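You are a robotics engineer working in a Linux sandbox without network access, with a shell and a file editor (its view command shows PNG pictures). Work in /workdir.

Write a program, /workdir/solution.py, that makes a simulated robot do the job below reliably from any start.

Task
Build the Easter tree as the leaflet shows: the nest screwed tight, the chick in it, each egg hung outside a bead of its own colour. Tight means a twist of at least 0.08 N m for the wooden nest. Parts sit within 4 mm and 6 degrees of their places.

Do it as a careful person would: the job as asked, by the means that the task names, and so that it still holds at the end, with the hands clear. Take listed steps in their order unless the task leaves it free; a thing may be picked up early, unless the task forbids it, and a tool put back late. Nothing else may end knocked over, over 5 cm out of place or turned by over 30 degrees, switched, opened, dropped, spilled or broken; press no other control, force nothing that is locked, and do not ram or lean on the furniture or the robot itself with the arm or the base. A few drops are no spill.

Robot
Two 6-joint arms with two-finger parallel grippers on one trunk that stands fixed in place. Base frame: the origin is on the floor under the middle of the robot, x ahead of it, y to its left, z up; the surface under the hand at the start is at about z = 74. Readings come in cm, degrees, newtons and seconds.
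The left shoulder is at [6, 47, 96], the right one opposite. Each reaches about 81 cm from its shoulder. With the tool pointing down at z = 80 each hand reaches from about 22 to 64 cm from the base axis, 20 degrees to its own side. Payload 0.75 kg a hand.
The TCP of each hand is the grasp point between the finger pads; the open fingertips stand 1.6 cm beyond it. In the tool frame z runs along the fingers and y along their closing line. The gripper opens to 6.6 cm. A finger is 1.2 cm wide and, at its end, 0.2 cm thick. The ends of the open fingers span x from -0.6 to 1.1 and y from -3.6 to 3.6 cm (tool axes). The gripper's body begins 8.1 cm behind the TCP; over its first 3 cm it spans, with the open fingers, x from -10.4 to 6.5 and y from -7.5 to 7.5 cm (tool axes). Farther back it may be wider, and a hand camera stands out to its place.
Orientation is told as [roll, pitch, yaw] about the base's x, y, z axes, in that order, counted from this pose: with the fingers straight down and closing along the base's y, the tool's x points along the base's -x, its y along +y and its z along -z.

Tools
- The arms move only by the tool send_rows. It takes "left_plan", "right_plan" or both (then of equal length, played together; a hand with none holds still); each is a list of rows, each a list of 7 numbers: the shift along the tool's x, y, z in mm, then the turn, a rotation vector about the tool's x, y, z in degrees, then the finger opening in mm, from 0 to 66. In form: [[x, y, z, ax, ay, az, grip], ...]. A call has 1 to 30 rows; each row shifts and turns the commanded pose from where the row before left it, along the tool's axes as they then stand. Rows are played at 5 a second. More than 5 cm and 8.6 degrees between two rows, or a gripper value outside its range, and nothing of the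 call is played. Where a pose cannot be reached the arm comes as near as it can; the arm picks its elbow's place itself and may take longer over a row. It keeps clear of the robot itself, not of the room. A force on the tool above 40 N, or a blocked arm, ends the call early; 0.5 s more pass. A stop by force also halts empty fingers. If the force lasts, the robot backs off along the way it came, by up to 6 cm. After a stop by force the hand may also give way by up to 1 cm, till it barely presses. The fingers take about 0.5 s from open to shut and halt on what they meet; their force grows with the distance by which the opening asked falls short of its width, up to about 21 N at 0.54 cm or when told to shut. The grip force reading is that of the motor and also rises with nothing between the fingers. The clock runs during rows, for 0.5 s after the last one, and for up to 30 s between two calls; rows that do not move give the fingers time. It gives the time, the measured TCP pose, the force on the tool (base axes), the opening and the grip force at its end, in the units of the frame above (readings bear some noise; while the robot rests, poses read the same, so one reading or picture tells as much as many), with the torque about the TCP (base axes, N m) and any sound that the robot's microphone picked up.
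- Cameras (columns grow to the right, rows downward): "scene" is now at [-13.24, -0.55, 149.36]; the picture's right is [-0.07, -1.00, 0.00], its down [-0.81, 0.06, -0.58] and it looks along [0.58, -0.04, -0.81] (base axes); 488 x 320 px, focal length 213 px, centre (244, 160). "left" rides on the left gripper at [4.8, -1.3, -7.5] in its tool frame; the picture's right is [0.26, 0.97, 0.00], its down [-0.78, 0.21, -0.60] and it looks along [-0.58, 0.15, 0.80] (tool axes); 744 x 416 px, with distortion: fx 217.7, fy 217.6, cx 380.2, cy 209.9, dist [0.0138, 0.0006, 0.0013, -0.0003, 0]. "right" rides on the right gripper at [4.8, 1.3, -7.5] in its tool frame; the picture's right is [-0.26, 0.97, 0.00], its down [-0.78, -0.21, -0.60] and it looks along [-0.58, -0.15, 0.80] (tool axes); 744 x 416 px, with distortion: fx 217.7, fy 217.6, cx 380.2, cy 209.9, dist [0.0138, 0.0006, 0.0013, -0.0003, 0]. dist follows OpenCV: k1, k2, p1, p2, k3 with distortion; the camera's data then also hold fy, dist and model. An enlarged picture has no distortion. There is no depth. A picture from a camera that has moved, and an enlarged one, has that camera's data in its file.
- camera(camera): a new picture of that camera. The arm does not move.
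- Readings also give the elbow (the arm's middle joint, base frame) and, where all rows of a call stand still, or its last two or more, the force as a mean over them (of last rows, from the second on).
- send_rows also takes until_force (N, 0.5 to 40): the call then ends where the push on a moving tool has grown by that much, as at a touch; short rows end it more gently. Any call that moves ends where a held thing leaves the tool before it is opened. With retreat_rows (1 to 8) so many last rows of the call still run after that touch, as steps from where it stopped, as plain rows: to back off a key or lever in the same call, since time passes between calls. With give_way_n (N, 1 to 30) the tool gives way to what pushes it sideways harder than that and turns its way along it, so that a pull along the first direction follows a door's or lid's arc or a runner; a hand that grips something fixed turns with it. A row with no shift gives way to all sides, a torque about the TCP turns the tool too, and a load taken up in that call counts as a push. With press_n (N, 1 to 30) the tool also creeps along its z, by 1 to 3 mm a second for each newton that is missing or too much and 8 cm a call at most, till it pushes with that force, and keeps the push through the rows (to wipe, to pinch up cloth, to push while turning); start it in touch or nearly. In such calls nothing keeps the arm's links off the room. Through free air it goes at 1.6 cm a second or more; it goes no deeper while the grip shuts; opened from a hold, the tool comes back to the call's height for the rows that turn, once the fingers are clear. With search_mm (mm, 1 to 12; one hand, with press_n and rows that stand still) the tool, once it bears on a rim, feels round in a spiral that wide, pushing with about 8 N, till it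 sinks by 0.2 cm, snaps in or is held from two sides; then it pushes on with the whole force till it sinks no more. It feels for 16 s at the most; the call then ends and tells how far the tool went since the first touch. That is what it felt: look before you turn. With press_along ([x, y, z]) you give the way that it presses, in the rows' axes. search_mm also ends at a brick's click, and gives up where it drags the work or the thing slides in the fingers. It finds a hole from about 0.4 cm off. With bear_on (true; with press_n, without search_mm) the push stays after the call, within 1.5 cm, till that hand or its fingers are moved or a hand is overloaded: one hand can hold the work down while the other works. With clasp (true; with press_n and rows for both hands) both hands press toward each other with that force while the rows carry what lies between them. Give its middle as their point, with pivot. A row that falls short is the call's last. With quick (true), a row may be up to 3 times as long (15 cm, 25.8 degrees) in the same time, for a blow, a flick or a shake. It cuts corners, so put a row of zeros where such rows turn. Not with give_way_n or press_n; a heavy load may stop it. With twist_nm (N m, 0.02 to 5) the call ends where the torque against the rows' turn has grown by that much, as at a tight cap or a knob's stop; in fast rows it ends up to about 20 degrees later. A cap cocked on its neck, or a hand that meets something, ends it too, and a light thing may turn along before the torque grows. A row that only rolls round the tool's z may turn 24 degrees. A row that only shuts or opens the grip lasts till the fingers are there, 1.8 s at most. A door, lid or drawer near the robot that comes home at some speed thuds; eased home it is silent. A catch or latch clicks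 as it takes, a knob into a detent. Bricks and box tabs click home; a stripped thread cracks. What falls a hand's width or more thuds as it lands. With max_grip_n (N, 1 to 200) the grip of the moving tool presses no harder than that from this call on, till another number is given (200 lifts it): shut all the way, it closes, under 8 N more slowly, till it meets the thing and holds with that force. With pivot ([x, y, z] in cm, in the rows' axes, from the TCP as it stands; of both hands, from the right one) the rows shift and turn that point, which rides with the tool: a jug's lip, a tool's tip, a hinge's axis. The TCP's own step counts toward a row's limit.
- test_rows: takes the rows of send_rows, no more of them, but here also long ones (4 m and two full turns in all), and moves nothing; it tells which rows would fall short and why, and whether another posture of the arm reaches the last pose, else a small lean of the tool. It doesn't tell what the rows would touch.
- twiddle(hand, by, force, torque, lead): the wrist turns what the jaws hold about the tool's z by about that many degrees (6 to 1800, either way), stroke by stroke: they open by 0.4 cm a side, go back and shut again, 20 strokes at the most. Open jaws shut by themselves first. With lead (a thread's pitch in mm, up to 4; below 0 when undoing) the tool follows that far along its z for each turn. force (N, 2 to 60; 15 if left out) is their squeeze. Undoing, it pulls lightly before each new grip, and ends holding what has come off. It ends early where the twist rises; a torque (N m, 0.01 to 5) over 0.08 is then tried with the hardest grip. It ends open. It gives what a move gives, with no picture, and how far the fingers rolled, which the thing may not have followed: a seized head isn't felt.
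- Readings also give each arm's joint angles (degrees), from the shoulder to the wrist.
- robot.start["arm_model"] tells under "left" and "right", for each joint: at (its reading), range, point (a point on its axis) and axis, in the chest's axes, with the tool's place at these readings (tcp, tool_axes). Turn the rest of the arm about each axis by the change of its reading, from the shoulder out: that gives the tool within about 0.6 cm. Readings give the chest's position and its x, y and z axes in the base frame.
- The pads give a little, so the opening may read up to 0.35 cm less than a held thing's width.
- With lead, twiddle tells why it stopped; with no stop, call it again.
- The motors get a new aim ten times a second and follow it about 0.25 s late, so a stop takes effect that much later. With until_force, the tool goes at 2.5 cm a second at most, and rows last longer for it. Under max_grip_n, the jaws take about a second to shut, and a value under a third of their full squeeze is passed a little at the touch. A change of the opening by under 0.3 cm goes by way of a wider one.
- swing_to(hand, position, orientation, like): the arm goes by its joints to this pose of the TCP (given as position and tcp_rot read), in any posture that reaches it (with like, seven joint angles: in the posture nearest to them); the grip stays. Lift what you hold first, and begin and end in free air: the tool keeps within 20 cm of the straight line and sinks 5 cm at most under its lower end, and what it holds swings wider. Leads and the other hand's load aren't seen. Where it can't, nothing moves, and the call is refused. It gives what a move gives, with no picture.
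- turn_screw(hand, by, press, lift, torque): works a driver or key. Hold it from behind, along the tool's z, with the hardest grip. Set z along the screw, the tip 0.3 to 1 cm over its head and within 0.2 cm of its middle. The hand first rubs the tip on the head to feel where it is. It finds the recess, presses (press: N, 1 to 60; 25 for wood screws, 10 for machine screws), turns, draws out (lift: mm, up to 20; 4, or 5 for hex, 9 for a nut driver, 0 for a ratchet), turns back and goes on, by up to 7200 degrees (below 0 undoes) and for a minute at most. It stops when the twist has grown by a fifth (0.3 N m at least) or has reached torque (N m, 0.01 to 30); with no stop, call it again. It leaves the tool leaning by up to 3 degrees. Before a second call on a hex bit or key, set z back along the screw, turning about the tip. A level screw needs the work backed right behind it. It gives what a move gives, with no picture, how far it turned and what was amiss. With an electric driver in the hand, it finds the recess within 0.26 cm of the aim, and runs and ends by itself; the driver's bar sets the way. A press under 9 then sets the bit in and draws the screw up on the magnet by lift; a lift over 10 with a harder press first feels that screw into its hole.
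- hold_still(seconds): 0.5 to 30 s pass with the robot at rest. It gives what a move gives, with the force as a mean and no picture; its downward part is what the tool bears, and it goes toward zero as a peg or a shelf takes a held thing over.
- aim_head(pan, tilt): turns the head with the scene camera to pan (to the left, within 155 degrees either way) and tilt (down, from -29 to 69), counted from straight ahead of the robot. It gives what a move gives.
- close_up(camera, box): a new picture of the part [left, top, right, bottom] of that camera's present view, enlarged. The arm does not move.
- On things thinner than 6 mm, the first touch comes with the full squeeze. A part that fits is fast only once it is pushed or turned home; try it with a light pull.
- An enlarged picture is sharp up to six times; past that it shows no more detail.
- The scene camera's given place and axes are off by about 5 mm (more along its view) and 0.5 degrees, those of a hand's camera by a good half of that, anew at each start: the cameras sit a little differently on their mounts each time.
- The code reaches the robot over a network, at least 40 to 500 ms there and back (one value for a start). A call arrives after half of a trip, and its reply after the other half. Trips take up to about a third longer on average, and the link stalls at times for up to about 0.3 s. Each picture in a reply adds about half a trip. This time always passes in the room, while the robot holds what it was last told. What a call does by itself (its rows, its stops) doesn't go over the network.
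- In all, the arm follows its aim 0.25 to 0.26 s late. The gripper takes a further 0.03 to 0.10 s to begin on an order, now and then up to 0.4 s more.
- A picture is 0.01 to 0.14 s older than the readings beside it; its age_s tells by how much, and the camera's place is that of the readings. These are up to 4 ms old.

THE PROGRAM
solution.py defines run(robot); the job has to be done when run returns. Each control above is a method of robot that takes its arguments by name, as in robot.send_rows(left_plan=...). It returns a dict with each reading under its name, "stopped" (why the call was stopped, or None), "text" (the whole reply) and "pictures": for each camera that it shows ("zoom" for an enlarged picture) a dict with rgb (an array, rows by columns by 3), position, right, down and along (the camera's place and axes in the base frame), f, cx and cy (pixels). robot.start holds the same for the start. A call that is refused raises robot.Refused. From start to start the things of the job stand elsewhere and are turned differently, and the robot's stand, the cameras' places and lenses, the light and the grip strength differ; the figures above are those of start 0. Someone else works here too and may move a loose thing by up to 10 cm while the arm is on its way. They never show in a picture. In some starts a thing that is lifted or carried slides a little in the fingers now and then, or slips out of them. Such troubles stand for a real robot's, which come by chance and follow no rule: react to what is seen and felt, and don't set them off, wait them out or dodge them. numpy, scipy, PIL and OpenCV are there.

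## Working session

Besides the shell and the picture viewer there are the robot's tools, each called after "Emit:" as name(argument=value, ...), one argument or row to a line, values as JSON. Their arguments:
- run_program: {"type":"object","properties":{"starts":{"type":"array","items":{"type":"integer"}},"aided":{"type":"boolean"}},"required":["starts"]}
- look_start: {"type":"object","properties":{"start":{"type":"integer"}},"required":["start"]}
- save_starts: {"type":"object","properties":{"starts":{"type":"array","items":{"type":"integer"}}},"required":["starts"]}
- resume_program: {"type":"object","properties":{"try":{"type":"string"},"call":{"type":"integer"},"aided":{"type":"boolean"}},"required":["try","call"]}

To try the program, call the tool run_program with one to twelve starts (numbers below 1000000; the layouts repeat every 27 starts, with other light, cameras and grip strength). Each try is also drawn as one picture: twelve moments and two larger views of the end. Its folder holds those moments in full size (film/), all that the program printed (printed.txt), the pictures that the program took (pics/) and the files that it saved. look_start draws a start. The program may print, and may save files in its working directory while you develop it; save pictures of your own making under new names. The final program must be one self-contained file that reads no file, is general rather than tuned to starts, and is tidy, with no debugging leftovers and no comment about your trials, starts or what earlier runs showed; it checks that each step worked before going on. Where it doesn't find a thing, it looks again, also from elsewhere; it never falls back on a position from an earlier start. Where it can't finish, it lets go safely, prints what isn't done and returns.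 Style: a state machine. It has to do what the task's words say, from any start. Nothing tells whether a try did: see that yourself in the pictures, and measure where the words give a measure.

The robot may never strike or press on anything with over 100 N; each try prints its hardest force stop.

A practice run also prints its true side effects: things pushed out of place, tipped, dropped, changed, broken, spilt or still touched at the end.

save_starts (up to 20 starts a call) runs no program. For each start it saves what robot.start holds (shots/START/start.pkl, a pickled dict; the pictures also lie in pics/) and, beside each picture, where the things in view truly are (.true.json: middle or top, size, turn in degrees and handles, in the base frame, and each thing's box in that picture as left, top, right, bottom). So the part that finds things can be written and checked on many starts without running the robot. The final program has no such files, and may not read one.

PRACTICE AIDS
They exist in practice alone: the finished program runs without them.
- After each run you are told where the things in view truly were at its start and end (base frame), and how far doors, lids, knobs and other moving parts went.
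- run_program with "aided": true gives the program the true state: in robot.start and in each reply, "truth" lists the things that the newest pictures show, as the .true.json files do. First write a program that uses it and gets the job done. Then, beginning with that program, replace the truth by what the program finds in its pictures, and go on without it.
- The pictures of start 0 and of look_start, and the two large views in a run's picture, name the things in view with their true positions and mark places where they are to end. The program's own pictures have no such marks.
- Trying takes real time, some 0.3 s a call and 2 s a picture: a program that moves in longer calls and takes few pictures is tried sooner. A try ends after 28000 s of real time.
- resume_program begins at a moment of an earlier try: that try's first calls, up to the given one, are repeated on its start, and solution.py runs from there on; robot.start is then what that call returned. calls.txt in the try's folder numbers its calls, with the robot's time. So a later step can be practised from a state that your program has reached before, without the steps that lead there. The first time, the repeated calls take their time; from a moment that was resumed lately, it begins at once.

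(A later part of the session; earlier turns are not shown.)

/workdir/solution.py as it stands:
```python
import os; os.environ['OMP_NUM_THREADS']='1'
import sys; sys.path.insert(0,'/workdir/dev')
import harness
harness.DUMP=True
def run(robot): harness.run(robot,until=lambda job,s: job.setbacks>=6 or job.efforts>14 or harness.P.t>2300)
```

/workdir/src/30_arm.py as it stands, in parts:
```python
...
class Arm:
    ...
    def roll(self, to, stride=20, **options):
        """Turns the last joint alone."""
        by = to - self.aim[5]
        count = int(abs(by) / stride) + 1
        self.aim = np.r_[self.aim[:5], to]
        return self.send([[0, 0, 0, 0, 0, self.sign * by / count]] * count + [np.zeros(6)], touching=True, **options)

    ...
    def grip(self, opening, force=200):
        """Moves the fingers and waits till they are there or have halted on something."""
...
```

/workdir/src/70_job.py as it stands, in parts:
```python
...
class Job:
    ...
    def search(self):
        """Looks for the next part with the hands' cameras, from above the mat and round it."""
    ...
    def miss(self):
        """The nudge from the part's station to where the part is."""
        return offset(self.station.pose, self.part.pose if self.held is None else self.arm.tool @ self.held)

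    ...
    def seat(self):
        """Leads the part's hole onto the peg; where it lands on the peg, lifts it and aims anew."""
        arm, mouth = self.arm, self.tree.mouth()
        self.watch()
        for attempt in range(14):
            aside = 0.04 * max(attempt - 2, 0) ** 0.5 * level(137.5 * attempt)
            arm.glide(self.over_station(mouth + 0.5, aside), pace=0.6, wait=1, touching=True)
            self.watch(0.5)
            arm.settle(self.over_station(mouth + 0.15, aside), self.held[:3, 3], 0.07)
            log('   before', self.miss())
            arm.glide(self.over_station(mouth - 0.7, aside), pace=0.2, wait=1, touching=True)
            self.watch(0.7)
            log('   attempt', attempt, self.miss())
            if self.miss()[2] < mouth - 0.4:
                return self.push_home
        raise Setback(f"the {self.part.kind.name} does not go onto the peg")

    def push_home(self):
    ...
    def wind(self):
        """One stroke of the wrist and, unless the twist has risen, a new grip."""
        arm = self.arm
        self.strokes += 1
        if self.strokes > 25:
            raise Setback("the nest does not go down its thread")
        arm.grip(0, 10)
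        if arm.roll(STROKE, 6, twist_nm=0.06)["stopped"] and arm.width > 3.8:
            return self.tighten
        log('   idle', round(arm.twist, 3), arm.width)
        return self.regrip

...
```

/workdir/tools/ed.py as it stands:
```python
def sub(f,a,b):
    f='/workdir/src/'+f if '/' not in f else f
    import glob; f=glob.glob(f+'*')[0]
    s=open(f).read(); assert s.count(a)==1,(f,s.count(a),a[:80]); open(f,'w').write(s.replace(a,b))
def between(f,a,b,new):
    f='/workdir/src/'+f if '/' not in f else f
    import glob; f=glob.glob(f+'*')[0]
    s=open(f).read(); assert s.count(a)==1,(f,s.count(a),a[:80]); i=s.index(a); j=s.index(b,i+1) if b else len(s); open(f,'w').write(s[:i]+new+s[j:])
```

View /workdir/pics/m.png

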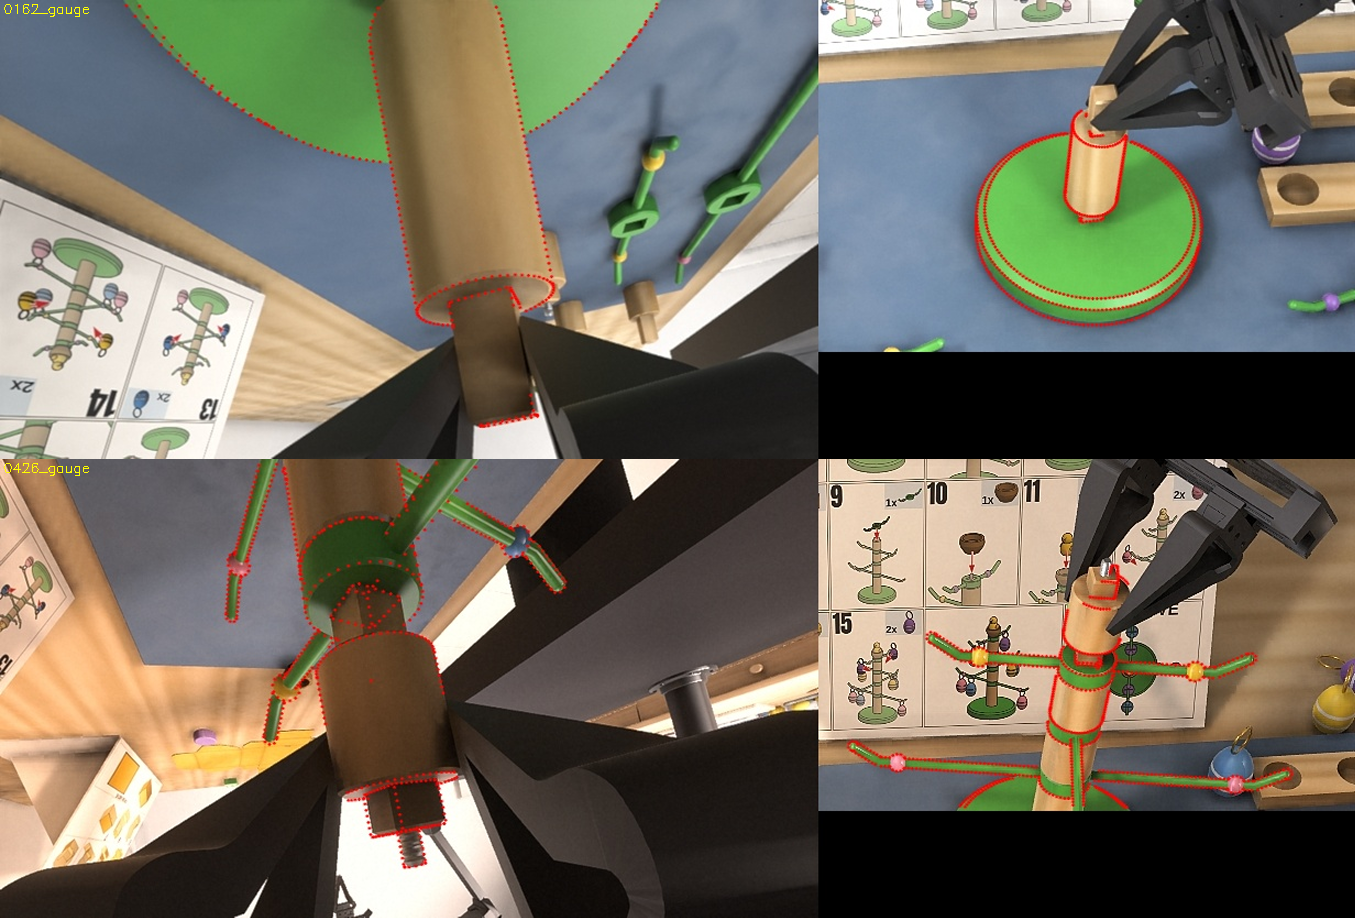

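```bash
cd /workdir && cat > /tmp/n.py <<'E'
import glob,re,numpy as np
seqs=[]
for f in sorted(glob.glob('/workdir/runs/03[4-7]_*/log.txt')):
    s=None
    for l in open(f):
        if 'APPROACH' in l: name=' '.join(l.split()[5:7])
        if ' SEAT t' in l: s=[]; seqs.append((name,f[14:26],s))
        m=re.search(r'before \[(.*)\]',l)
        if m: b=np.array(m[1].split(),float)
        m=re.search(r'attempt (\d+) \[(.*)\]',l)
        if m and s is not None:
            k=int(m[1]); a=0.04*max(k-2,0)**.5*np.array([np.cos(np.radians(137.5*k)),np.sin(np.radians(137.5*k))])
            x=np.array(m[2].split(),float); s.append((x[:2]-a,b[:2]-a,x[:2]))
X=[];Y=[]
for n,f,s in seqs:
    for k in range(1,len(s)-1):
        X.append(np.mean([e[0] for e in s[:k]],0)); Y.append(s[k][0])
    if len(s)>4: print(n,f,np.mean([e[0] for e in s[:-1]],0).round(2),np.std([e[0] for e in s[:-1]],0).round(2),'before',np.mean([e[1] for e in s[:-1]],0).round(2),'last',s[-1][2])
X=np.array(X);Y=np.array(Y); print(len(X),(X*Y).sum()/(X*X).sum(),Y.std(0),Y.mean(0))
E
python3 /tmp/n.py
```

```text
long trunk 034_start48/ [0.26 0.09] [0.09 0.09] before [ 0.03 -0.02] last [ 0.04 -0.04]
long trunk 034_start55/ [0.07 0.06] [0.07 0.03] before [-0.02  0.02] last [-0.04  0.03]
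short trunk 034_start60/ [0.09 0.05] [0.02 0.02] before [ 0.03 -0.03] last [-0.04 -0.09]
long trunk 035_start86/ [0.3  0.03] [0.19 0.17] before [ 0.04 -0.05] last [ 0.01 -0.05]
short trunk 035_start96/ [0.11 0.1 ] [0.1  0.11] before [0.01 0.  ] last [ 0.01 -0.01]
long trunk 036_start110 [0.25 0.05] [0.13 0.07] before [ 0.02 -0.05] last [-0.02 -0.04]
shortest branch 036_start125 [ 0.17 -0.02] [0.07 0.06] before [ 0.06 -0.06] last [-0.12  0.  ]
studded trunk 037_start138 [0.05 0.04] [0.12 0.09] before [ 0.01 -0.02] last [ 0.18 -0.05]
long trunk 037_start142 [0.13 0.03] [0.15 0.05] before [ 0.05 -0.  ] last [-0.09 -0.02]
short trunk 037_start142 [0.18 0.11] [0.06 0.03] before [-0.01  0.  ] last [-0.03  0.05]
long trunk 037_start145 [0.15 0.03] [0.15 0.08] before [ 0.02 -0.02] last [0.17 0.01]
long trunk 037_start145 [0.06 0.01] [0.01 0.04] before [ 0.02 -0.08] last [-0.02 -0.05]
shortest branch 037_start145 [0.1 0.1] [0.07 0.03] before [-0.01  0.02] last [ 0.09 -0.09]
102 0.7528938111523764 [0.14082842 0.09262978] [0.14339535 0.05463184]
```

```bash
cd /workdir && python3 - <<'E'
import sys; sys.path.insert(0,'tools')
from ed import *
sub('70','''        """Leads the part's hole onto the peg; where it lands on the peg, lifts it and aims anew."""
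        arm, mouth = self.arm, self.tree.mouth()
''','''        """Leads the part's hole onto the peg; where it lands on the peg, lifts it and aims against the drift."""
        arm, mouth, lead = self.arm, self.tree.mouth(), np.zeros(3)
''')
sub('70','aside = 0.04 * max(attempt - 2, 0) ** 0.5','aside = lead + 0.04 * max(attempt - 2, 0) ** 0.5')
sub('70','''                return self.push_home
''','''                return self.push_home
            lead[:2] = np.clip(0.6 * lead[:2] - 0.4 * self.miss()[:2], -0.12, 0.12)
''')
sub('70','''        arm.grip(0, 10)
        if arm.roll(STROKE, 6, twist_nm=0.06)["stopped"] and arm.width > 3.8:
''','''        arm.grip(0, 14)
        stride = 3 if self.miss()[2] < 0.2 else 6
        if arm.roll(STROKE, stride, twist_nm=0.06)["stopped"] and arm.width > 3.8:
''')
sub('70','"""One stroke of the wrist and, unless the twist has risen, a new grip."""','"""One stroke of the wrist, slower near the seat, and, unless the twist has risen, a new grip."""')
E
tools/lint; grep -n "def roll" -A8 src/30_arm.py
```

```text
203:    def roll(self, to, stride=20, **options):
204-        """Turns the last joint alone."""
205-        by = to - self.aim[5]
206-        count = int(abs(by) / stride) + 1
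207-        self.aim = np.r_[self.aim[:5], to]
208-        return self.send([[0, 0, 0, 0, 0, self.sign * by / count]] * count + [np.zeros(6)], touching=True, **options)
209-
210-    def relax(self):
211-        """Takes the command back to where the tool is, so that it pushes on nothing."""
```

```bash
cd /workdir && tools/bk r038 && tools/build && sed -n 1,40p solution.py && grep -n "#" solution.py | grep -v "# -----" ; grep -n "open(\|print(\|time\.\|import " solution.py; python3 -m pyflakes solution.py 2>&1 | head
```

```text
2409 lines; longest 124
"""Builds the Easter tree of the leaflet. Lengths are in cm, angles in degrees."""
import contextlib
import copy
import functools
import itertools

import cv2
import numpy as np
from numpy.linalg import inv
from scipy.sparse.csgraph import dijkstra
from scipy.spatial import cKDTree
from scipy.spatial.transform import Rotation

# ---------------------------------------------------------------- geometry

UP = np.array([0.0, 0.0, 1.0])


def unit(v):
    v = np.asarray(v, float)
    return v / np.maximum(norm(v), 1e-12)[..., None]


def norm(v):
    return np.sqrt(np.einsum("...i,...i", v, v))


def wrap(angle, period=360.0):
    return (angle + period / 2) % period - period / 2


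def heading(v):
    return np.degrees(np.arctan2(v[1], v[0]))


def level(angle):
    """Horizontal unit vector(s) of a heading."""
    a = np.radians(angle)
    return np.stack([np.cos(a), np.sin(a), 0 * a], -1)

129:# A solid gives its signed distance, its sharp edges and the outline of its round
130:# sides from an eye. Edges are rows of a point and a tangent; a tangent of double
131:# length marks an edge that is known to be lighter on its left.
511:# log(red / green) and log(blue / green) under white light
857:    # kinematics
921:    # motion
1032:    # pictures
1104:        self.mirages = []  # sightings that a closer look did not bear out
1768:        self.held = None  # the part's pose in the tool frame
1769:        self.origin = None  # the tool's pose when it took the part
2:import contextlib
3:import copy
4:import functools
5:import itertools
7:import cv2
8:import numpy as np
9:from numpy.linalg import inv
10:from scipy.sparse.csgraph import dijkstra
11:from scipy.spatial import cKDTree
12:from scipy.spatial.transform import Rotation
1777:            print("Setback:", trouble)
1850:        print("Not done: " + ", ".join(kind.name for kind in to_do) if to_do else "The Easter tree is built.")
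python3.13: No module named pyflakes
```

Emit:
run_program(
  starts=[147,148,149,150,151,152,153,154,155,156,157,158],
)

```text
start 147: the program ran to its end; ended at 1305 s after 990 calls; force stops 0; side effects: none; picture: runs/038_start147/film.png
truly, at the start (base frame, cm): long trunk piece middle [42.3, 21.7, 79.2], turned -85.0 degrees; longest branch middle [27.7, 3.0, 75.7], turned -90.0 degrees; hanging egg middle [32.3, -15.2, 77.7], turned -4.0 degrees; hanging egg middle [35.7, -43.5, 77.7], turned 9.0 degrees; short trunk piece middle [35.6, 17.9, 77.7], turned 83.0 degrees; long branch middle [27.7, -27.0, 75.7], turned -90.0 degrees; hanging egg middle [39.4, -57.1, 77.1], turned 152.0 degrees; hanging egg middle [61.7, -39.9, 77.1], turned 118.0 degrees; short trunk piece middle [49.0, 21.4, 77.7], turned 117.0 degrees; short branch middle [34.0, 3.0, 75.7], turned -90.0 degrees; hanging egg middle [48.4, -49.4, 77.7], turned 26.0 degrees; hanging egg middle [39.0, -31.2, 77.7], turned -127.0 degrees; studded trunk piece middle [52.6, 9.7, 77.3], turned 1.0 degrees; shortest branch middle [34.0, -27.0, 75.7], turned -90.0 degrees; hanging egg middle [56.6, -57.5, 75.3], turned 17.0 degrees; hanging egg middle [49.2, -25.3, 77.7], turned -110.0 degrees
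truly, at the end (base frame, cm): long trunk piece middle [42.0, -14.9, 81.4], turned -101.0 degrees; longest branch middle [42.0, -14.9, 84.4], turned -12.0 degrees; hanging egg middle [53.4, -17.2, 81.3], turned 89.0 degrees; hanging egg middle [30.6, -12.5, 81.3], turned 84.0 degrees; short trunk piece middle [42.0, -14.9, 87.6], turned 78.0 degrees; long branch middle [42.0, -14.9, 88.9], turned -104.0 degrees; hanging egg middle [39.8, -24.0, 85.9], turned -39.0 degrees; hanging egg middle [44.3, -5.5, 85.9], turned -18.0 degrees; short trunk piece middle [42.0, -14.9, 92.2], turned -12.0 degrees; short branch middle [42.0, -14.9, 93.5], turned -14.0 degrees; hanging egg middle [49.1, -16.6, 90.5], turned 78.0 degrees; hanging egg middle [35.2, -13.3, 90.5], turned 79.0 degrees; studded trunk piece middle [42.0, -14.9, 96.4], turned 170.0 degrees; shortest branch middle [42.0, -14.9, 98.1], turned -101.0 degrees; hanging egg middle [43.1, -9.7, 95.1], turned -12.0 degrees; hanging egg middle [41.0, -20.0, 95.1], turned 170.0 degrees
The Easter tree is built.

start 148: the program ran to its end; ended at 1365 s after 986 calls; force stops 0; side effects: none; picture: runs/038_start148/film.png
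truly, at the start (base frame, cm): long trunk piece middle [35.4, 14.1, 79.2], turned 10.0 degrees; longest branch middle [27.7, -7.0, 75.7], turned -90.0 degrees; hanging egg middle [56.8, -66.8, 75.6], turned -6.0 degrees; hanging egg middle [48.6, -35.6, 77.7], turned 104.0 degrees; short trunk piece middle [39.7, 22.3, 77.1], turned -12.0 degrees; long branch middle [27.7, -37.0, 75.7], turned -90.0 degrees; hanging egg middle [35.6, -67.0, 77.1], turned 100.0 degrees; hanging egg middle [47.9, -41.6, 77.7], turned 32.0 degrees; short trunk piece middle [45.5, 10.6, 77.7], turned 159.0 degrees; short branch middle [34.0, -7.0, 75.7], turned -90.0 degrees; hanging egg middle [37.9, -48.8, 77.7], turned -81.0 degrees; hanging egg middle [36.9, -54.4, 77.7], turned -4.0 degrees; studded trunk piece middle [50.6, 21.8, 75.6], turned -173.0 degrees; shortest branch middle [34.0, -37.0, 75.7], turned -90.0 degrees; hanging egg middle [48.2, -51.1, 77.7], turned 163.0 degrees; wooden chick middle [39.9, 5.4, 76.8], turned 85.0 degrees
truly, at the end (base frame, cm): long trunk piece middle [46.1, -21.9, 81.4], turned -14.0 degrees; longest branch middle [46.1, -21.9, 84.4], turned -104.0 degrees; hanging egg middle [43.3, -33.1, 81.3], turned 154.0 degrees; hanging egg middle [48.9, -10.6, 81.3], turned -25.0 degrees; short trunk piece middle [46.1, -21.9, 92.2], turned 77.0 degrees; long branch middle [46.1, -21.9, 88.9], turned 166.0 degrees; hanging egg middle [36.9, -19.6, 85.9], turned -92.0 degrees; hanging egg middle [55.5, -24.2, 85.9], turned 89.0 degrees; short trunk piece middle [46.1, -21.9, 87.6], turned 166.0 degrees; short branch middle [46.1, -21.9, 93.5], turned -103.0 degrees; hanging egg middle [47.8, -14.9, 90.5], turned 165.0 degrees; hanging egg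 middle [44.4, -28.9, 90.5], turned -10.0 degrees; studded trunk piece middle [46.1, -21.8, 96.4], turned -101.0 degrees; shortest branch middle [46.1, -21.8, 98.1], turned -13.0 degrees; hanging egg middle [51.2, -23.0, 95.1], turned -102.0 degrees; hanging egg middle [41.0, -20.7, 95.1], turned -101.0 degrees
The Easter tree is built.

start 149: the program ran to its end; ended at 1121 s after 827 calls; force stops 0; side effects: none; picture: runs/038_start149/film.png
truly, at the start (base frame, cm): long trunk piece middle [40.1, 26.7, 75.6], turned 6.0 degrees; longest branch middle [32.7, -2.0, 75.7], turned -90.0 degrees; hanging egg middle [41.0, -47.8, 77.7], turned 170.0 degrees; hanging egg middle [45.6, -33.6, 77.7], turned 90.0 degrees; short trunk piece middle [56.0, 27.0, 75.6], turned 1.0 degrees; long branch middle [32.7, -32.0, 75.7], turned -90.0 degrees; hanging egg middle [59.2, -31.3, 77.7], turned -13.0 degrees; hanging egg middle [67.9, -53.3, 77.1], turned 60.0 degrees; short trunk piece middle [43.5, 12.3, 77.7], turned -167.0 degrees; short branch middle [39.0, -2.0, 75.7], turned -90.0 degrees; hanging egg middle [61.4, -57.4, 77.1], turned -53.0 degrees; hanging egg middle [49.4, -55.4, 77.7], turned -62.0 degrees; studded trunk piece middle [63.9, 13.5, 76.7], turned 7.0 degrees; shortest branch middle [39.0, -32.0, 75.7], turned -90.0 degrees; hanging egg middle [67.3, -44.2, 77.1], turned 179.0 degrees; hanging egg middle [51.9, -30.9, 77.7], turned 103.0 degrees
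truly, at the end (base frame, cm): long trunk piece middle [46.0, -20.8, 81.4], turned 67.0 degrees; longest branch middle [46.0, -20.8, 84.4], turned -24.0 degrees; hanging egg middle [41.0, -47.8, 77.7], turned 169.0 degrees; hanging egg middle [45.6, -33.6, 77.7], turned 90.0 degrees; short trunk piece middle [46.0, -20.8, 92.2], turned 68.0 degrees; long branch middle [46.0, -20.8, 89.0], turned 65.0 degrees; hanging egg middle [59.2, -31.3, 77.7], turned -13.0 degrees; hanging egg middle [67.9, -53.3, 77.1], turned 60.0 degrees; short trunk piece middle [46.0, -20.8, 87.6], turned -113.0 degrees; short branch middle [46.0, -20.8, 93.5], turned -23.0 degrees; hanging egg middle [61.4, -57.4, 77.1], turned -53.0 degrees; hanging egg middle [49.4, -55.4, 77.7], turned -62.0 degrees; studded trunk piece middle [46.0, -20.8, 96.4], turned -20.0 degrees; shortest branch middle [46.0, -20.8, 98.1], turned -111.0 degrees; hanging egg middle [67.3, -44.2, 77.1], turned 179.0 degrees; hanging egg middle [51.9, -30.9, 77.7], turned 103.0 degrees
Setback: the fingers missed the long trunk piece
Setback: the right arm was stopped: stopped in row 10 (right hand): the held thing left the tool; the commanded pose is now the measured one
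Not done: chick, pink egg, pink egg, blue egg, blue egg, yellow egg, yellow egg, purple egg, purple egg

start 150: the program ran to its end; ended at 2082 s after 1243 calls; force stops 0; side effects: none; picture: runs/038_start150/film.png
truly, at the start (base frame, cm): long trunk piece middle [37.3, -12.0, 79.2], turned 7.0 degrees; longest branch middle [35.6, 6.0, 75.7], turned -84.0 degrees; hanging egg middle [41.3, -43.9, 77.7], turned 30.0 degrees; hanging egg middle [73.3, -48.8, 75.4], turned -125.0 degrees; short trunk piece middle [43.8, 18.5, 77.7], turned 120.0 degrees; long branch middle [37.7, -27.0, 75.7], turned -90.0 degrees; hanging egg middle [57.8, -45.9, 77.7], turned 134.0 degrees; hanging egg middle [49.4, -34.7, 77.7], turned -53.0 degrees; short trunk piece middle [43.8, 9.5, 77.7], turned 27.0 degrees; short branch middle [57.6, 6.2, 75.7], turned 143.0 degrees; hanging egg middle [47.8, -48.8, 77.7], turned 109.0 degrees; studded trunk piece middle [46.3, 32.6, 76.7], turned 55.0 degrees; shortest branch middle [44.0, -27.0, 75.7], turned -90.0 degrees; hanging egg middle [57.3, -54.1, 77.1], turned -140.0 degrees; hanging egg middle [51.4, -25.7, 77.7], turned -66.0 degrees; wooden chick middle [71.7, 20.4, 75.2], turned -58.0 degrees
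truly, at the end (base frame, cm): long trunk piece middle [44.0, -18.7, 81.4], turned -17.0 degrees; longest branch middle [44.0, -18.7, 84.4], turned -17.0 degrees; hanging egg middle [55.2, -22.1, 81.3], turned 75.0 degrees; hanging egg middle [32.9, -15.3, 81.3], turned 60.0 degrees; short trunk piece middle [44.0, -18.7, 92.2], turned 163.0 degrees; long branch middle [44.0, -18.7, 89.0], turned -109.0 degrees; hanging egg middle [47.1, -9.6, 85.9], turned -18.0 degrees; hanging egg middle [40.9, -27.9, 85.9], turned -29.0 degrees; short trunk piece middle [44.0, -18.7, 87.6], turned 73.0 degrees; short branch middle [44.0, -18.7, 93.5], turned 161.0 degrees; hanging egg middle [50.9, -21.1, 90.5], turned -102.0 degrees; hanging egg middle [37.1, -16.4, 90.5], turned -106.0 degrees; studded trunk piece middle [44.0, -18.7, 96.4], turned 73.0 degrees; shortest branch middle [44.0, -18.7, 98.1], turned -109.0 degrees; hanging egg middle [45.6, -13.9, 95.1], turned 162.0 degrees; hanging egg middle [42.3, -23.6, 95.1], turned -32.0 degrees
The Easter tree is built.

start 151: the program ran to its end; ended at 1583 s after 1039 calls; force stops 0; side effects: none; picture: runs/038_start151/film.png
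truly, at the start (base frame, cm): long trunk piece middle [50.4, 18.9, 79.2], turned -110.0 degrees; longest branch middle [27.7, 3.0, 75.7], turned -90.0 degrees; hanging egg middle [52.0, -30.0, 77.8], turned -90.0 degrees; hanging egg middle [37.6, -40.0, 77.7], turned 82.0 degrees; short trunk piece middle [50.1, 12.2, 77.7], turned -111.0 degrees; long branch middle [27.7, -27.0, 75.7], turned -90.0 degrees; hanging egg middle [31.7, -44.2, 77.7], turned 65.0 degrees; short trunk piece middle [61.5, 25.9, 75.6], turned -85.0 degrees; short branch middle [36.6, 9.9, 75.7], turned 97.0 degrees; hanging egg middle [32.8, -11.0, 77.7], turned 47.0 degrees; hanging egg middle [40.7, -56.0, 77.1], turned -21.0 degrees; studded trunk piece middle [46.2, 2.5, 77.3], turned 157.0 degrees; shortest branch middle [34.0, -27.0, 75.7], turned -90.0 degrees; hanging egg middle [38.2, -47.6, 77.7], turned -46.0 degrees; wooden chick middle [59.4, 11.7, 76.2], turned -2.0 degrees; wooden nest middle [45.0, 25.7, 75.8], turned 97.0 degrees
truly, at the end (base frame, cm): long trunk piece middle [42.9, -15.6, 81.4], turned -102.0 degrees; longest branch middle [42.9, -15.5, 84.4], turned -13.0 degrees; hanging egg middle [54.2, -18.2, 81.3], turned -106.0 degrees; hanging egg middle [31.5, -12.9, 81.3], turned -103.0 degrees; short trunk piece middle [42.9, -15.5, 87.6], turned -13.0 degrees; long branch middle [42.9, -15.5, 88.9], turned 75.0 degrees; hanging egg middle [40.5, -24.8, 85.9], turned 156.0 degrees; hanging egg middle [45.3, -6.2, 85.9], turned 157.0 degrees; short trunk piece middle [42.9, -15.5, 92.2], turned -13.0 degrees; short branch middle [42.9, -15.5, 93.5], turned 165.0 degrees; hanging egg middle [50.0, -17.4, 90.5], turned 76.0 degrees; hanging egg middle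 [36.0, -13.7, 90.5], turned 76.0 degrees; studded trunk piece middle [42.9, -15.5, 96.4], turned -102.0 degrees; shortest branch middle [42.9, -15.5, 98.1], turned -103.0 degrees; hanging egg middle [41.7, -20.5, 95.1], turned -9.0 degrees; hanging egg middle [44.1, -10.4, 95.1], turned 164.0 degrees
The Easter tree is built.

start 152: the program ran to its end; ended at 1665 s after 1142 calls; force stops 0; side effects: none; picture: runs/038_start152/film.png
truly, at the start (base frame, cm): long trunk piece middle [61.5, 21.3, 79.2], turned 92.0 degrees; longest branch middle [32.7, 3.0, 75.7], turned -90.0 degrees; hanging egg middle [53.3, -30.1, 77.7], turned -164.0 degrees; hanging egg middle [48.0, -57.5, 77.1], turned -80.0 degrees; short trunk piece middle [43.0, 15.8, 77.7], turned 101.0 degrees; long branch middle [32.7, -27.0, 75.7], turned -90.0 degrees; hanging egg middle [42.9, -49.8, 77.7], turned -76.0 degrees; hanging egg middle [53.4, -35.6, 77.7], turned -168.0 degrees; short trunk piece middle [53.7, 21.5, 77.7], turned -79.0 degrees; short branch middle [39.0, 3.0, 75.7], turned -90.0 degrees; hanging egg middle [69.2, -43.1, 77.1], turned 55.0 degrees; hanging egg middle [48.5, -50.6, 77.7], turned -165.0 degrees; studded trunk piece middle [45.6, 6.0, 77.3], turned 108.0 degrees; shortest branch middle [39.0, -27.0, 75.7], turned -90.0 degrees; hanging egg middle [40.3, -41.0, 77.7], turned 152.0 degrees; hanging egg middle [68.4, -38.1, 75.3], turned -94.0 degrees
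truly, at the end (base frame, cm): long trunk piece middle [44.1, -17.0, 81.4], turned 74.0 degrees; longest branch middle [44.1, -16.9, 84.4], turned -16.0 degrees; hanging egg middle [32.8, -13.7, 81.3], turned 75.0 degrees; hanging egg middle [55.3, -20.2, 81.3], turned 89.0 degrees; short trunk piece middle [44.1, -16.9, 87.6], turned 164.0 degrees; long branch middle [44.1, -16.9, 88.9], turned 73.0 degrees; hanging egg middle [41.3, -26.0, 85.9], turned -19.0 degrees; hanging egg middle [46.9, -7.9, 85.9], turned -36.0 degrees; short trunk piece middle [44.1, -16.9, 92.2], turned -106.0 degrees; short branch middle [44.1, -16.9, 93.5], turned -17.0 degrees; hanging egg middle [37.4, -14.9, 90.5], turned -106.0 degrees; studded trunk piece middle [44.1, -17.0, 96.4], turned 165.0 degrees; shortest branch middle [44.1, -16.9, 98.1], turned -105.0 degrees; hanging egg middle [42.8, -22.0, 95.1], turned 166.0 degrees; hanging egg middle [45.4, -12.0, 95.1], turned 164.0 degrees; wooden chick middle [44.1, -17.0, 101.8], turned -61.0 degrees
The Easter tree is built.

start 153: the program ran to its end; ended at 1731 s after 1104 calls; force stops 0; side effects: none; picture: runs/038_start153/film.png
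truly, at the start (base frame, cm): long trunk piece middle [29.8, 20.5, 79.2], turned 84.0 degrees; longest branch middle [27.7, 3.0, 75.7], turned -90.0 degrees; hanging egg middle [55.4, -45.4, 77.7], turned -12.0 degrees; short trunk piece middle [59.0, 20.9, 77.3], turned -172.0 degrees; long branch middle [27.7, -27.0, 75.7], turned -90.0 degrees; hanging egg middle [39.1, -58.0, 75.3], turned -175.0 degrees; hanging egg middle [60.5, -57.5, 77.1], turned -42.0 degrees; short trunk piece middle [61.3, 28.7, 75.6], turned -68.0 degrees; short branch middle [34.0, 3.0, 75.7], turned -90.0 degrees; hanging egg middle [45.0, -53.5, 77.1], turned -3.0 degrees; studded trunk piece middle [42.4, -25.6, 77.3], turned -137.0 degrees; shortest branch middle [34.0, -27.0, 75.7], turned -90.0 degrees; hanging egg middle [48.0, -44.9, 77.7], turned 158.0 degrees; hanging egg middle [36.9, -42.4, 77.7], turned 23.0 degrees; wooden chick middle [45.6, 33.2, 76.2], turned -47.0 degrees; wooden nest middle [58.0, 14.8, 75.5], turned 12.0 degrees
truly, at the end (base frame, cm): long trunk piece middle [42.1, -15.6, 81.4], turned 79.0 degrees; longest branch middle [42.1, -15.6, 84.4], turned -12.0 degrees; hanging egg middle [30.8, -13.2, 81.3], turned 93.0 degrees; hanging egg middle [53.5, -17.9, 81.3], turned -102.0 degrees; short trunk piece middle [42.1, -15.6, 87.6], turned 169.0 degrees; long branch middle [42.1, -15.6, 88.9], turned -103.0 degrees; hanging egg middle [44.3, -6.3, 85.9], turned 167.0 degrees; hanging egg middle [39.9, -24.9, 85.9], turned 165.0 degrees; short trunk piece middle [42.1, -15.6, 92.2], turned 80.0 degrees; short branch middle [42.1, -15.6, 93.5], turned -11.0 degrees; hanging egg middle [35.0, -14.2, 90.5], turned 76.0 degrees; hanging egg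 middle [49.2, -17.0, 90.5], turned -98.0 degrees; studded trunk piece middle [42.1, -15.6, 96.4], turned 172.0 degrees; shortest branch middle [42.1, -15.6, 98.1], turned -100.0 degrees; hanging egg middle [41.2, -20.6, 95.1], turned -7.0 degrees; hanging egg middle [42.9, -10.7, 95.1], turned -19.0 degrees
The Easter tree is built.

start 154: the program ran to its end; ended at 1571 s after 1117 calls; force stops 0; side effects: none; picture: runs/038_start154/film.png
truly, at the start (base frame, cm): long trunk piece middle [46.2, 31.9, 79.2], turned 97.0 degrees; longest branch middle [27.7, 8.0, 75.7], turned -90.0 degrees; hanging egg middle [52.0, -25.0, 77.8], turned -90.0 degrees; hanging egg middle [39.1, -47.3, 77.1], turned -83.0 degrees; short trunk piece middle [42.1, 6.5, 77.7], turned -154.0 degrees; long branch middle [27.7, -22.0, 75.7], turned -90.0 degrees; hanging egg middle [47.6, -52.2, 75.3], turned 23.0 degrees; hanging egg middle [63.4, -37.0, 77.1], turned -54.0 degrees; short trunk piece middle [60.5, 34.2, 75.6], turned -54.0 degrees; short branch middle [34.0, 8.0, 75.7], turned -90.0 degrees; hanging egg middle [31.7, -38.0, 77.7], turned 23.0 degrees; hanging egg middle [56.5, -34.4, 77.7], turned -172.0 degrees; studded trunk piece middle [41.8, 20.7, 77.3], turned -4.0 degrees; shortest branch middle [34.0, -22.0, 75.7], turned -90.0 degrees; hanging egg middle [39.0, -24.3, 77.7], turned 58.0 degrees; hanging egg middle [33.3, -44.0, 77.7], turned 48.0 degrees
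truly, at the end (base frame, cm): long trunk piece middle [42.2, -14.0, 81.4], turned -178.0 degrees; longest branch middle [42.2, -14.0, 84.4], turned -88.0 degrees; hanging egg middle [42.5, -25.6, 81.3], turned -164.0 degrees; hanging egg middle [41.9, -2.3, 81.3], turned -10.0 degrees; short trunk piece middle [42.2, -14.0, 87.6], turned -89.0 degrees; long branch middle [42.2, -14.0, 88.9], turned -179.0 degrees; hanging egg middle [32.7, -14.1, 85.9], turned 77.0 degrees; hanging egg middle [51.2, -13.8, 86.0], turned 129.0 degrees; short trunk piece middle [42.2, -14.0, 92.2], turned -89.0 degrees; short branch middle [42.2, -14.0, 93.5], turned -89.0 degrees; hanging egg middle [42.3, -21.2, 90.5], turned 178.0 degrees; hanging egg middle [42.1, -6.7, 90.5], turned -8.0 degrees; studded trunk piece middle [42.2, -14.0, 96.4], turned 89.0 degrees; shortest branch middle [42.2, -14.0, 98.1], turned -2.0 degrees; hanging egg middle [37.3, -13.8, 95.1], turned 89.0 degrees; wooden chick middle [42.1, -14.1, 101.8], turned -62.0 degrees
The Easter tree is built.

start 155: the program ran to its end; ended at 1481 s after 1098 calls; force stops 0; side effects: none; picture: runs/038_start155/film.png
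truly, at the start (base frame, cm): long trunk piece middle [51.4, 14.0, 79.2], turned 166.0 degrees; longest branch middle [27.7, 3.0, 75.7], turned -90.0 degrees; hanging egg middle [38.7, -47.1, 77.7], turned -76.0 degrees; hanging egg middle [64.1, -57.1, 77.1], turned -121.0 degrees; short trunk piece middle [46.9, 31.0, 75.6], turned 0.0 degrees; long branch middle [27.7, -27.0, 75.7], turned -90.0 degrees; hanging egg middle [53.8, -26.1, 77.7], turned -19.0 degrees; hanging egg middle [34.4, -41.7, 77.7], turned -78.0 degrees; short trunk piece middle [60.6, 19.8, 77.1], turned -125.0 degrees; short branch middle [33.6, 11.3, 75.7], turned 98.0 degrees; hanging egg middle [39.2, -40.6, 77.7], turned 86.0 degrees; hanging egg middle [46.9, -49.9, 77.7], turned 177.0 degrees; studded trunk piece middle [46.3, 14.0, 77.3], turned 166.0 degrees; shortest branch middle [37.7, -30.6, 75.7], turned 50.0 degrees; hanging egg middle [33.1, -2.5, 77.7], turned 86.0 degrees; wooden chick middle [53.6, 3.4, 76.8], turned 31.0 degrees
truly, at the end (base frame, cm): long trunk piece middle [42.8, -15.7, 81.4], turned 167.0 degrees; longest branch middle [42.8, -15.6, 84.4], turned -13.0 degrees; hanging egg middle [54.1, -18.3, 81.3], turned -102.0 degrees; hanging egg middle [31.5, -13.0, 81.3], turned -113.0 degrees; short trunk piece middle [42.8, -15.6, 92.2], turned -12.0 degrees; long branch middle [42.8, -15.6, 89.0], turned -105.0 degrees; hanging egg middle [40.3, -24.8, 85.9], turned -36.0 degrees; hanging egg middle [45.2, -6.3, 85.9], turned -10.0 degrees; short trunk piece middle [42.8, -15.6, 87.6], turned -103.0 degrees; short branch middle [42.8, -15.6, 93.5], turned 166.0 degrees; hanging egg middle [49.8, -17.4, 90.5], turned 77.0 degrees; hanging egg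 middle [35.9, -13.9, 90.5], turned 75.0 degrees; studded trunk piece middle [42.8, -15.6, 96.4], turned 169.0 degrees; shortest branch middle [42.8, -15.6, 98.1], turned 77.0 degrees; hanging egg middle [44.0, -10.4, 95.1], turned 163.0 degrees; hanging egg middle [41.6, -20.7, 95.1], turned 167.0 degrees
Setback: the short trunk piece is not where it was seen
The Easter tree is built.

start 156: the program ran to its end; ended at 1373 s after 1022 calls; force stops 0; side effects: none; picture: runs/038_start156/film.png
truly, at the start (base frame, cm): long trunk piece middle [33.2, 18.5, 79.2], turned -126.0 degrees; longest branch middle [27.7, 3.0, 75.7], turned -90.0 degrees; hanging egg middle [46.6, -49.5, 77.7], turned -80.0 degrees; hanging egg middle [29.5, -44.8, 77.7], turned -114.0 degrees; short trunk piece middle [38.7, 23.0, 77.7], turned 75.0 degrees; long branch middle [27.7, -27.0, 75.7], turned -90.0 degrees; hanging egg middle [39.4, -30.7, 77.7], turned -111.0 degrees; hanging egg middle [38.3, -52.2, 77.1], turned 174.0 degrees; short trunk piece middle [49.4, 7.2, 77.7], turned -51.0 degrees; short branch middle [34.0, 3.0, 75.7], turned -90.0 degrees; hanging egg middle [45.6, -56.0, 77.1], turned -152.0 degrees; hanging egg middle [38.5, -46.8, 77.7], turned -86.0 degrees; studded trunk piece middle [43.4, 2.6, 77.3], turned -177.0 degrees; shortest branch middle [34.0, -27.0, 75.7], turned -90.0 degrees; hanging egg middle [48.0, -41.1, 77.7], turned -74.0 degrees; hanging egg middle [36.0, -39.0, 77.7], turned -157.0 degrees
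truly, at the end (base frame, cm): long trunk piece middle [43.2, -15.2, 81.4], turned -91.0 degrees; longest branch middle [43.2, -15.2, 84.4], turned -92.0 degrees; hanging egg middle [42.8, -26.8, 81.3], turned -6.0 degrees; hanging egg middle [43.6, -3.5, 81.3], turned -5.0 degrees; short trunk piece middle [43.2, -15.2, 92.2], turned 179.0 degrees; long branch middle [43.2, -15.2, 89.0], turned 177.0 degrees; hanging egg middle [33.6, -14.7, 85.9], turned -90.0 degrees; hanging egg middle [52.9, -15.7, 85.9], turned -85.0 degrees; short trunk piece middle [43.2, -15.2, 87.6], turned 178.0 degrees; short branch middle [43.2, -15.2, 93.5], turned -92.0 degrees; hanging egg middle [43.0, -22.5, 90.5], turned -5.0 degrees; hanging egg middle [43.4, -7.9, 90.5], turned 177.0 degrees; studded trunk piece middle [43.2, -15.2, 96.4], turned -90.0 degrees; shortest branch middle [43.2, -15.2, 98.1], turned -1.0 degrees; hanging egg middle [38.0, -15.1, 95.1], turned 91.0 degrees; wooden chick middle [43.4, -15.4, 101.8], turned 17.0 degrees
The Easter tree is built.

start 157: the program ran to its end; ended at 1475 s after 977 calls; force stops 0; side effects: none; picture: runs/038_start157/film.png
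truly, at the start (base frame, cm): long trunk piece middle [62.6, 15.2, 75.6], turned 96.0 degrees; longest branch middle [27.7, -7.0, 75.7], turned -90.0 degrees; hanging egg middle [40.8, -66.6, 77.1], turned 16.0 degrees; hanging egg middle [35.1, -60.3, 77.7], turned 90.0 degrees; short trunk piece middle [35.4, 19.7, 77.1], turned 9.0 degrees; long branch middle [27.7, -37.0, 75.7], turned -90.0 degrees; hanging egg middle [47.5, -49.6, 77.7], turned 4.0 degrees; hanging egg middle [38.7, -52.7, 77.7], turned -149.0 degrees; short trunk piece middle [55.5, 8.1, 77.7], turned -75.0 degrees; short branch middle [34.0, -7.0, 75.7], turned -90.0 degrees; hanging egg middle [32.7, -51.7, 77.7], turned 159.0 degrees; hanging egg middle [63.7, -56.0, 75.6], turned 62.0 degrees; studded trunk piece middle [39.3, -3.6, 77.3], turned 132.0 degrees; shortest branch middle [34.0, -37.0, 75.7], turned -90.0 degrees; hanging egg middle [66.1, -62.1, 77.1], turned -164.0 degrees; hanging egg middle [61.4, -47.6, 77.1], turned -90.0 degrees
truly, at the end (base frame, cm): long trunk piece middle [46.1, -22.0, 81.4], turned 169.0 degrees; longest branch middle [46.1, -22.0, 84.4], turned -101.0 degrees; hanging egg middle [44.0, -33.5, 81.3], turned 178.0 degrees; hanging egg middle [48.3, -10.6, 81.3], turned -19.0 degrees; short trunk piece middle [46.1, -22.0, 92.2], turned 171.0 degrees; long branch middle [46.1, -22.0, 88.9], turned 169.0 degrees; hanging egg middle [36.8, -20.2, 85.9], turned 83.0 degrees; short trunk piece middle [46.1, -22.0, 87.6], turned -101.0 degrees; short branch middle [46.1, -22.0, 93.5], turned -100.0 degrees; hanging egg middle [44.9, -29.0, 90.5], turned 174.0 degrees; hanging egg middle [47.4, -14.7, 90.5], turned -10.0 degrees; studded trunk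 piece middle [46.1, -22.0, 96.4], turned -97.0 degrees; shortest branch middle [46.1, -22.0, 98.1], turned -8.0 degrees; hanging egg middle [41.1, -21.3, 95.1], turned -98.0 degrees; hanging egg middle [51.3, -22.7, 95.1], turned 73.0 degrees; wooden chick middle [46.3, -22.0, 101.8], turned 23.0 degrees
The Easter tree is built.

start 158: the program ran to its end; ended at 1280 s after 1021 calls; force stops 0; side effects: none; picture: runs/038_start158/film.png
truly, at the start (base frame, cm): long trunk piece middle [48.2, 0.2, 79.2], turned -102.0 degrees; longest branch middle [27.3, 0.6, 75.7], turned 97.0 degrees; hanging egg middle [32.9, -45.1, 77.7], turned -175.0 degrees; short trunk piece middle [35.2, 17.7, 77.7], turned 7.0 degrees; long branch middle [27.7, -32.0, 75.7], turned -90.0 degrees; hanging egg middle [47.9, -64.1, 77.1], turned 76.0 degrees; hanging egg middle [48.3, -48.5, 77.7], turned -75.0 degrees; short trunk piece middle [64.4, 8.3, 77.1], turned -176.0 degrees; short branch middle [34.0, -2.0, 75.7], turned -90.0 degrees; hanging egg middle [66.1, -46.7, 77.1], turned 46.0 degrees; hanging egg middle [27.7, -48.9, 77.7], turned 166.0 degrees; studded trunk piece middle [49.6, 14.7, 77.3], turned 33.0 degrees; shortest branch middle [34.0, -32.0, 75.7], turned -90.0 degrees; hanging egg middle [38.1, -46.8, 77.7], turned -132.0 degrees; hanging egg middle [37.7, -61.2, 77.1], turned -88.0 degrees; wooden chick middle [60.5, 22.7, 76.2], turned 108.0 degrees
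truly, at the end (base frame, cm): long trunk piece middle [43.9, -17.7, 81.4], turned -108.0 degrees; longest branch middle [43.9, -17.7, 84.4], turned 162.0 degrees; hanging egg middle [32.9, -14.1, 81.3], turned -107.0 degrees; short trunk piece middle [43.9, -17.7, 92.2], turned -17.0 degrees; long branch middle [43.9, -17.7, 88.9], turned -108.0 degrees; hanging egg middle [40.9, -26.9, 85.9], turned -28.0 degrees; hanging egg middle [46.9, -8.6, 85.9], turned -22.0 degrees; short trunk piece middle [43.9, -17.7, 87.6], turned 162.0 degrees; short branch middle [43.9, -17.7, 93.5], turned -17.0 degrees; hanging egg middle [50.8, -19.9, 90.5], turned -97.0 degrees; hanging egg middle [37.2, -15.6, 90.5], turned -107.0 degrees; studded trunk piece middle [43.9, -17.7, 96.4], turned -16.0 degrees; shortest branch middle [43.9, -17.7, 98.1], turned -107.0 degrees; hanging egg middle [45.4, -12.8, 95.1], turned -17.0 degrees; hanging egg middle [42.4, -22.7, 95.1], turned 166.0 degrees; wooden chick middle [44.1, -17.6, 101.8], turned 105.0 degrees
The Easter tree is built.
```

```bash
cd /workdir; tail -32 runs/038_start149/calls.txt | cut -c1-170; ls runs/038_start149/pics | tail -12
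```

```text
796 1086.3 s send_rows
797 1086.3 s close_up
798 1086.5 s close_up
799 1086.6 s close_up
800 1091.0 s send_rows
801 1091.7 s send_rows
802 1091.8 s close_up
803 1091.9 s close_up
804 1092.0 s close_up
805 1092.2 s close_up
806 1096.3 s send_rows
807 1097.1 s send_rows
808 1097.1 s close_up
809 1097.3 s close_up
810 1097.4 s close_up
811 1101.8 s send_rows
812 1102.5 s send_rows
813 1102.6 s close_up
814 1102.7 s close_up
815 1102.9 s close_up
816 1106.6 s send_rows
817 1107.4 s send_rows
818 1107.5 s close_up
819 1107.6 s close_up
820 1107.7 s close_up
821 1111.1 s send_rows
822 1111.8 s send_rows
823 1111.9 s close_up
824 1112.2 s close_up
825 1112.4 s close_up
826 1120.2 s send_rows
827 1121.4 s send_rows
868_zoom.json
868_zoom.png
869_zoom.json
869_zoom.png
870_zoom.json
870_zoom.png
873_zoom.json
873_zoom.png
874_zoom.json
874_zoom.png
875_zoom.json
875_zoom.png
```

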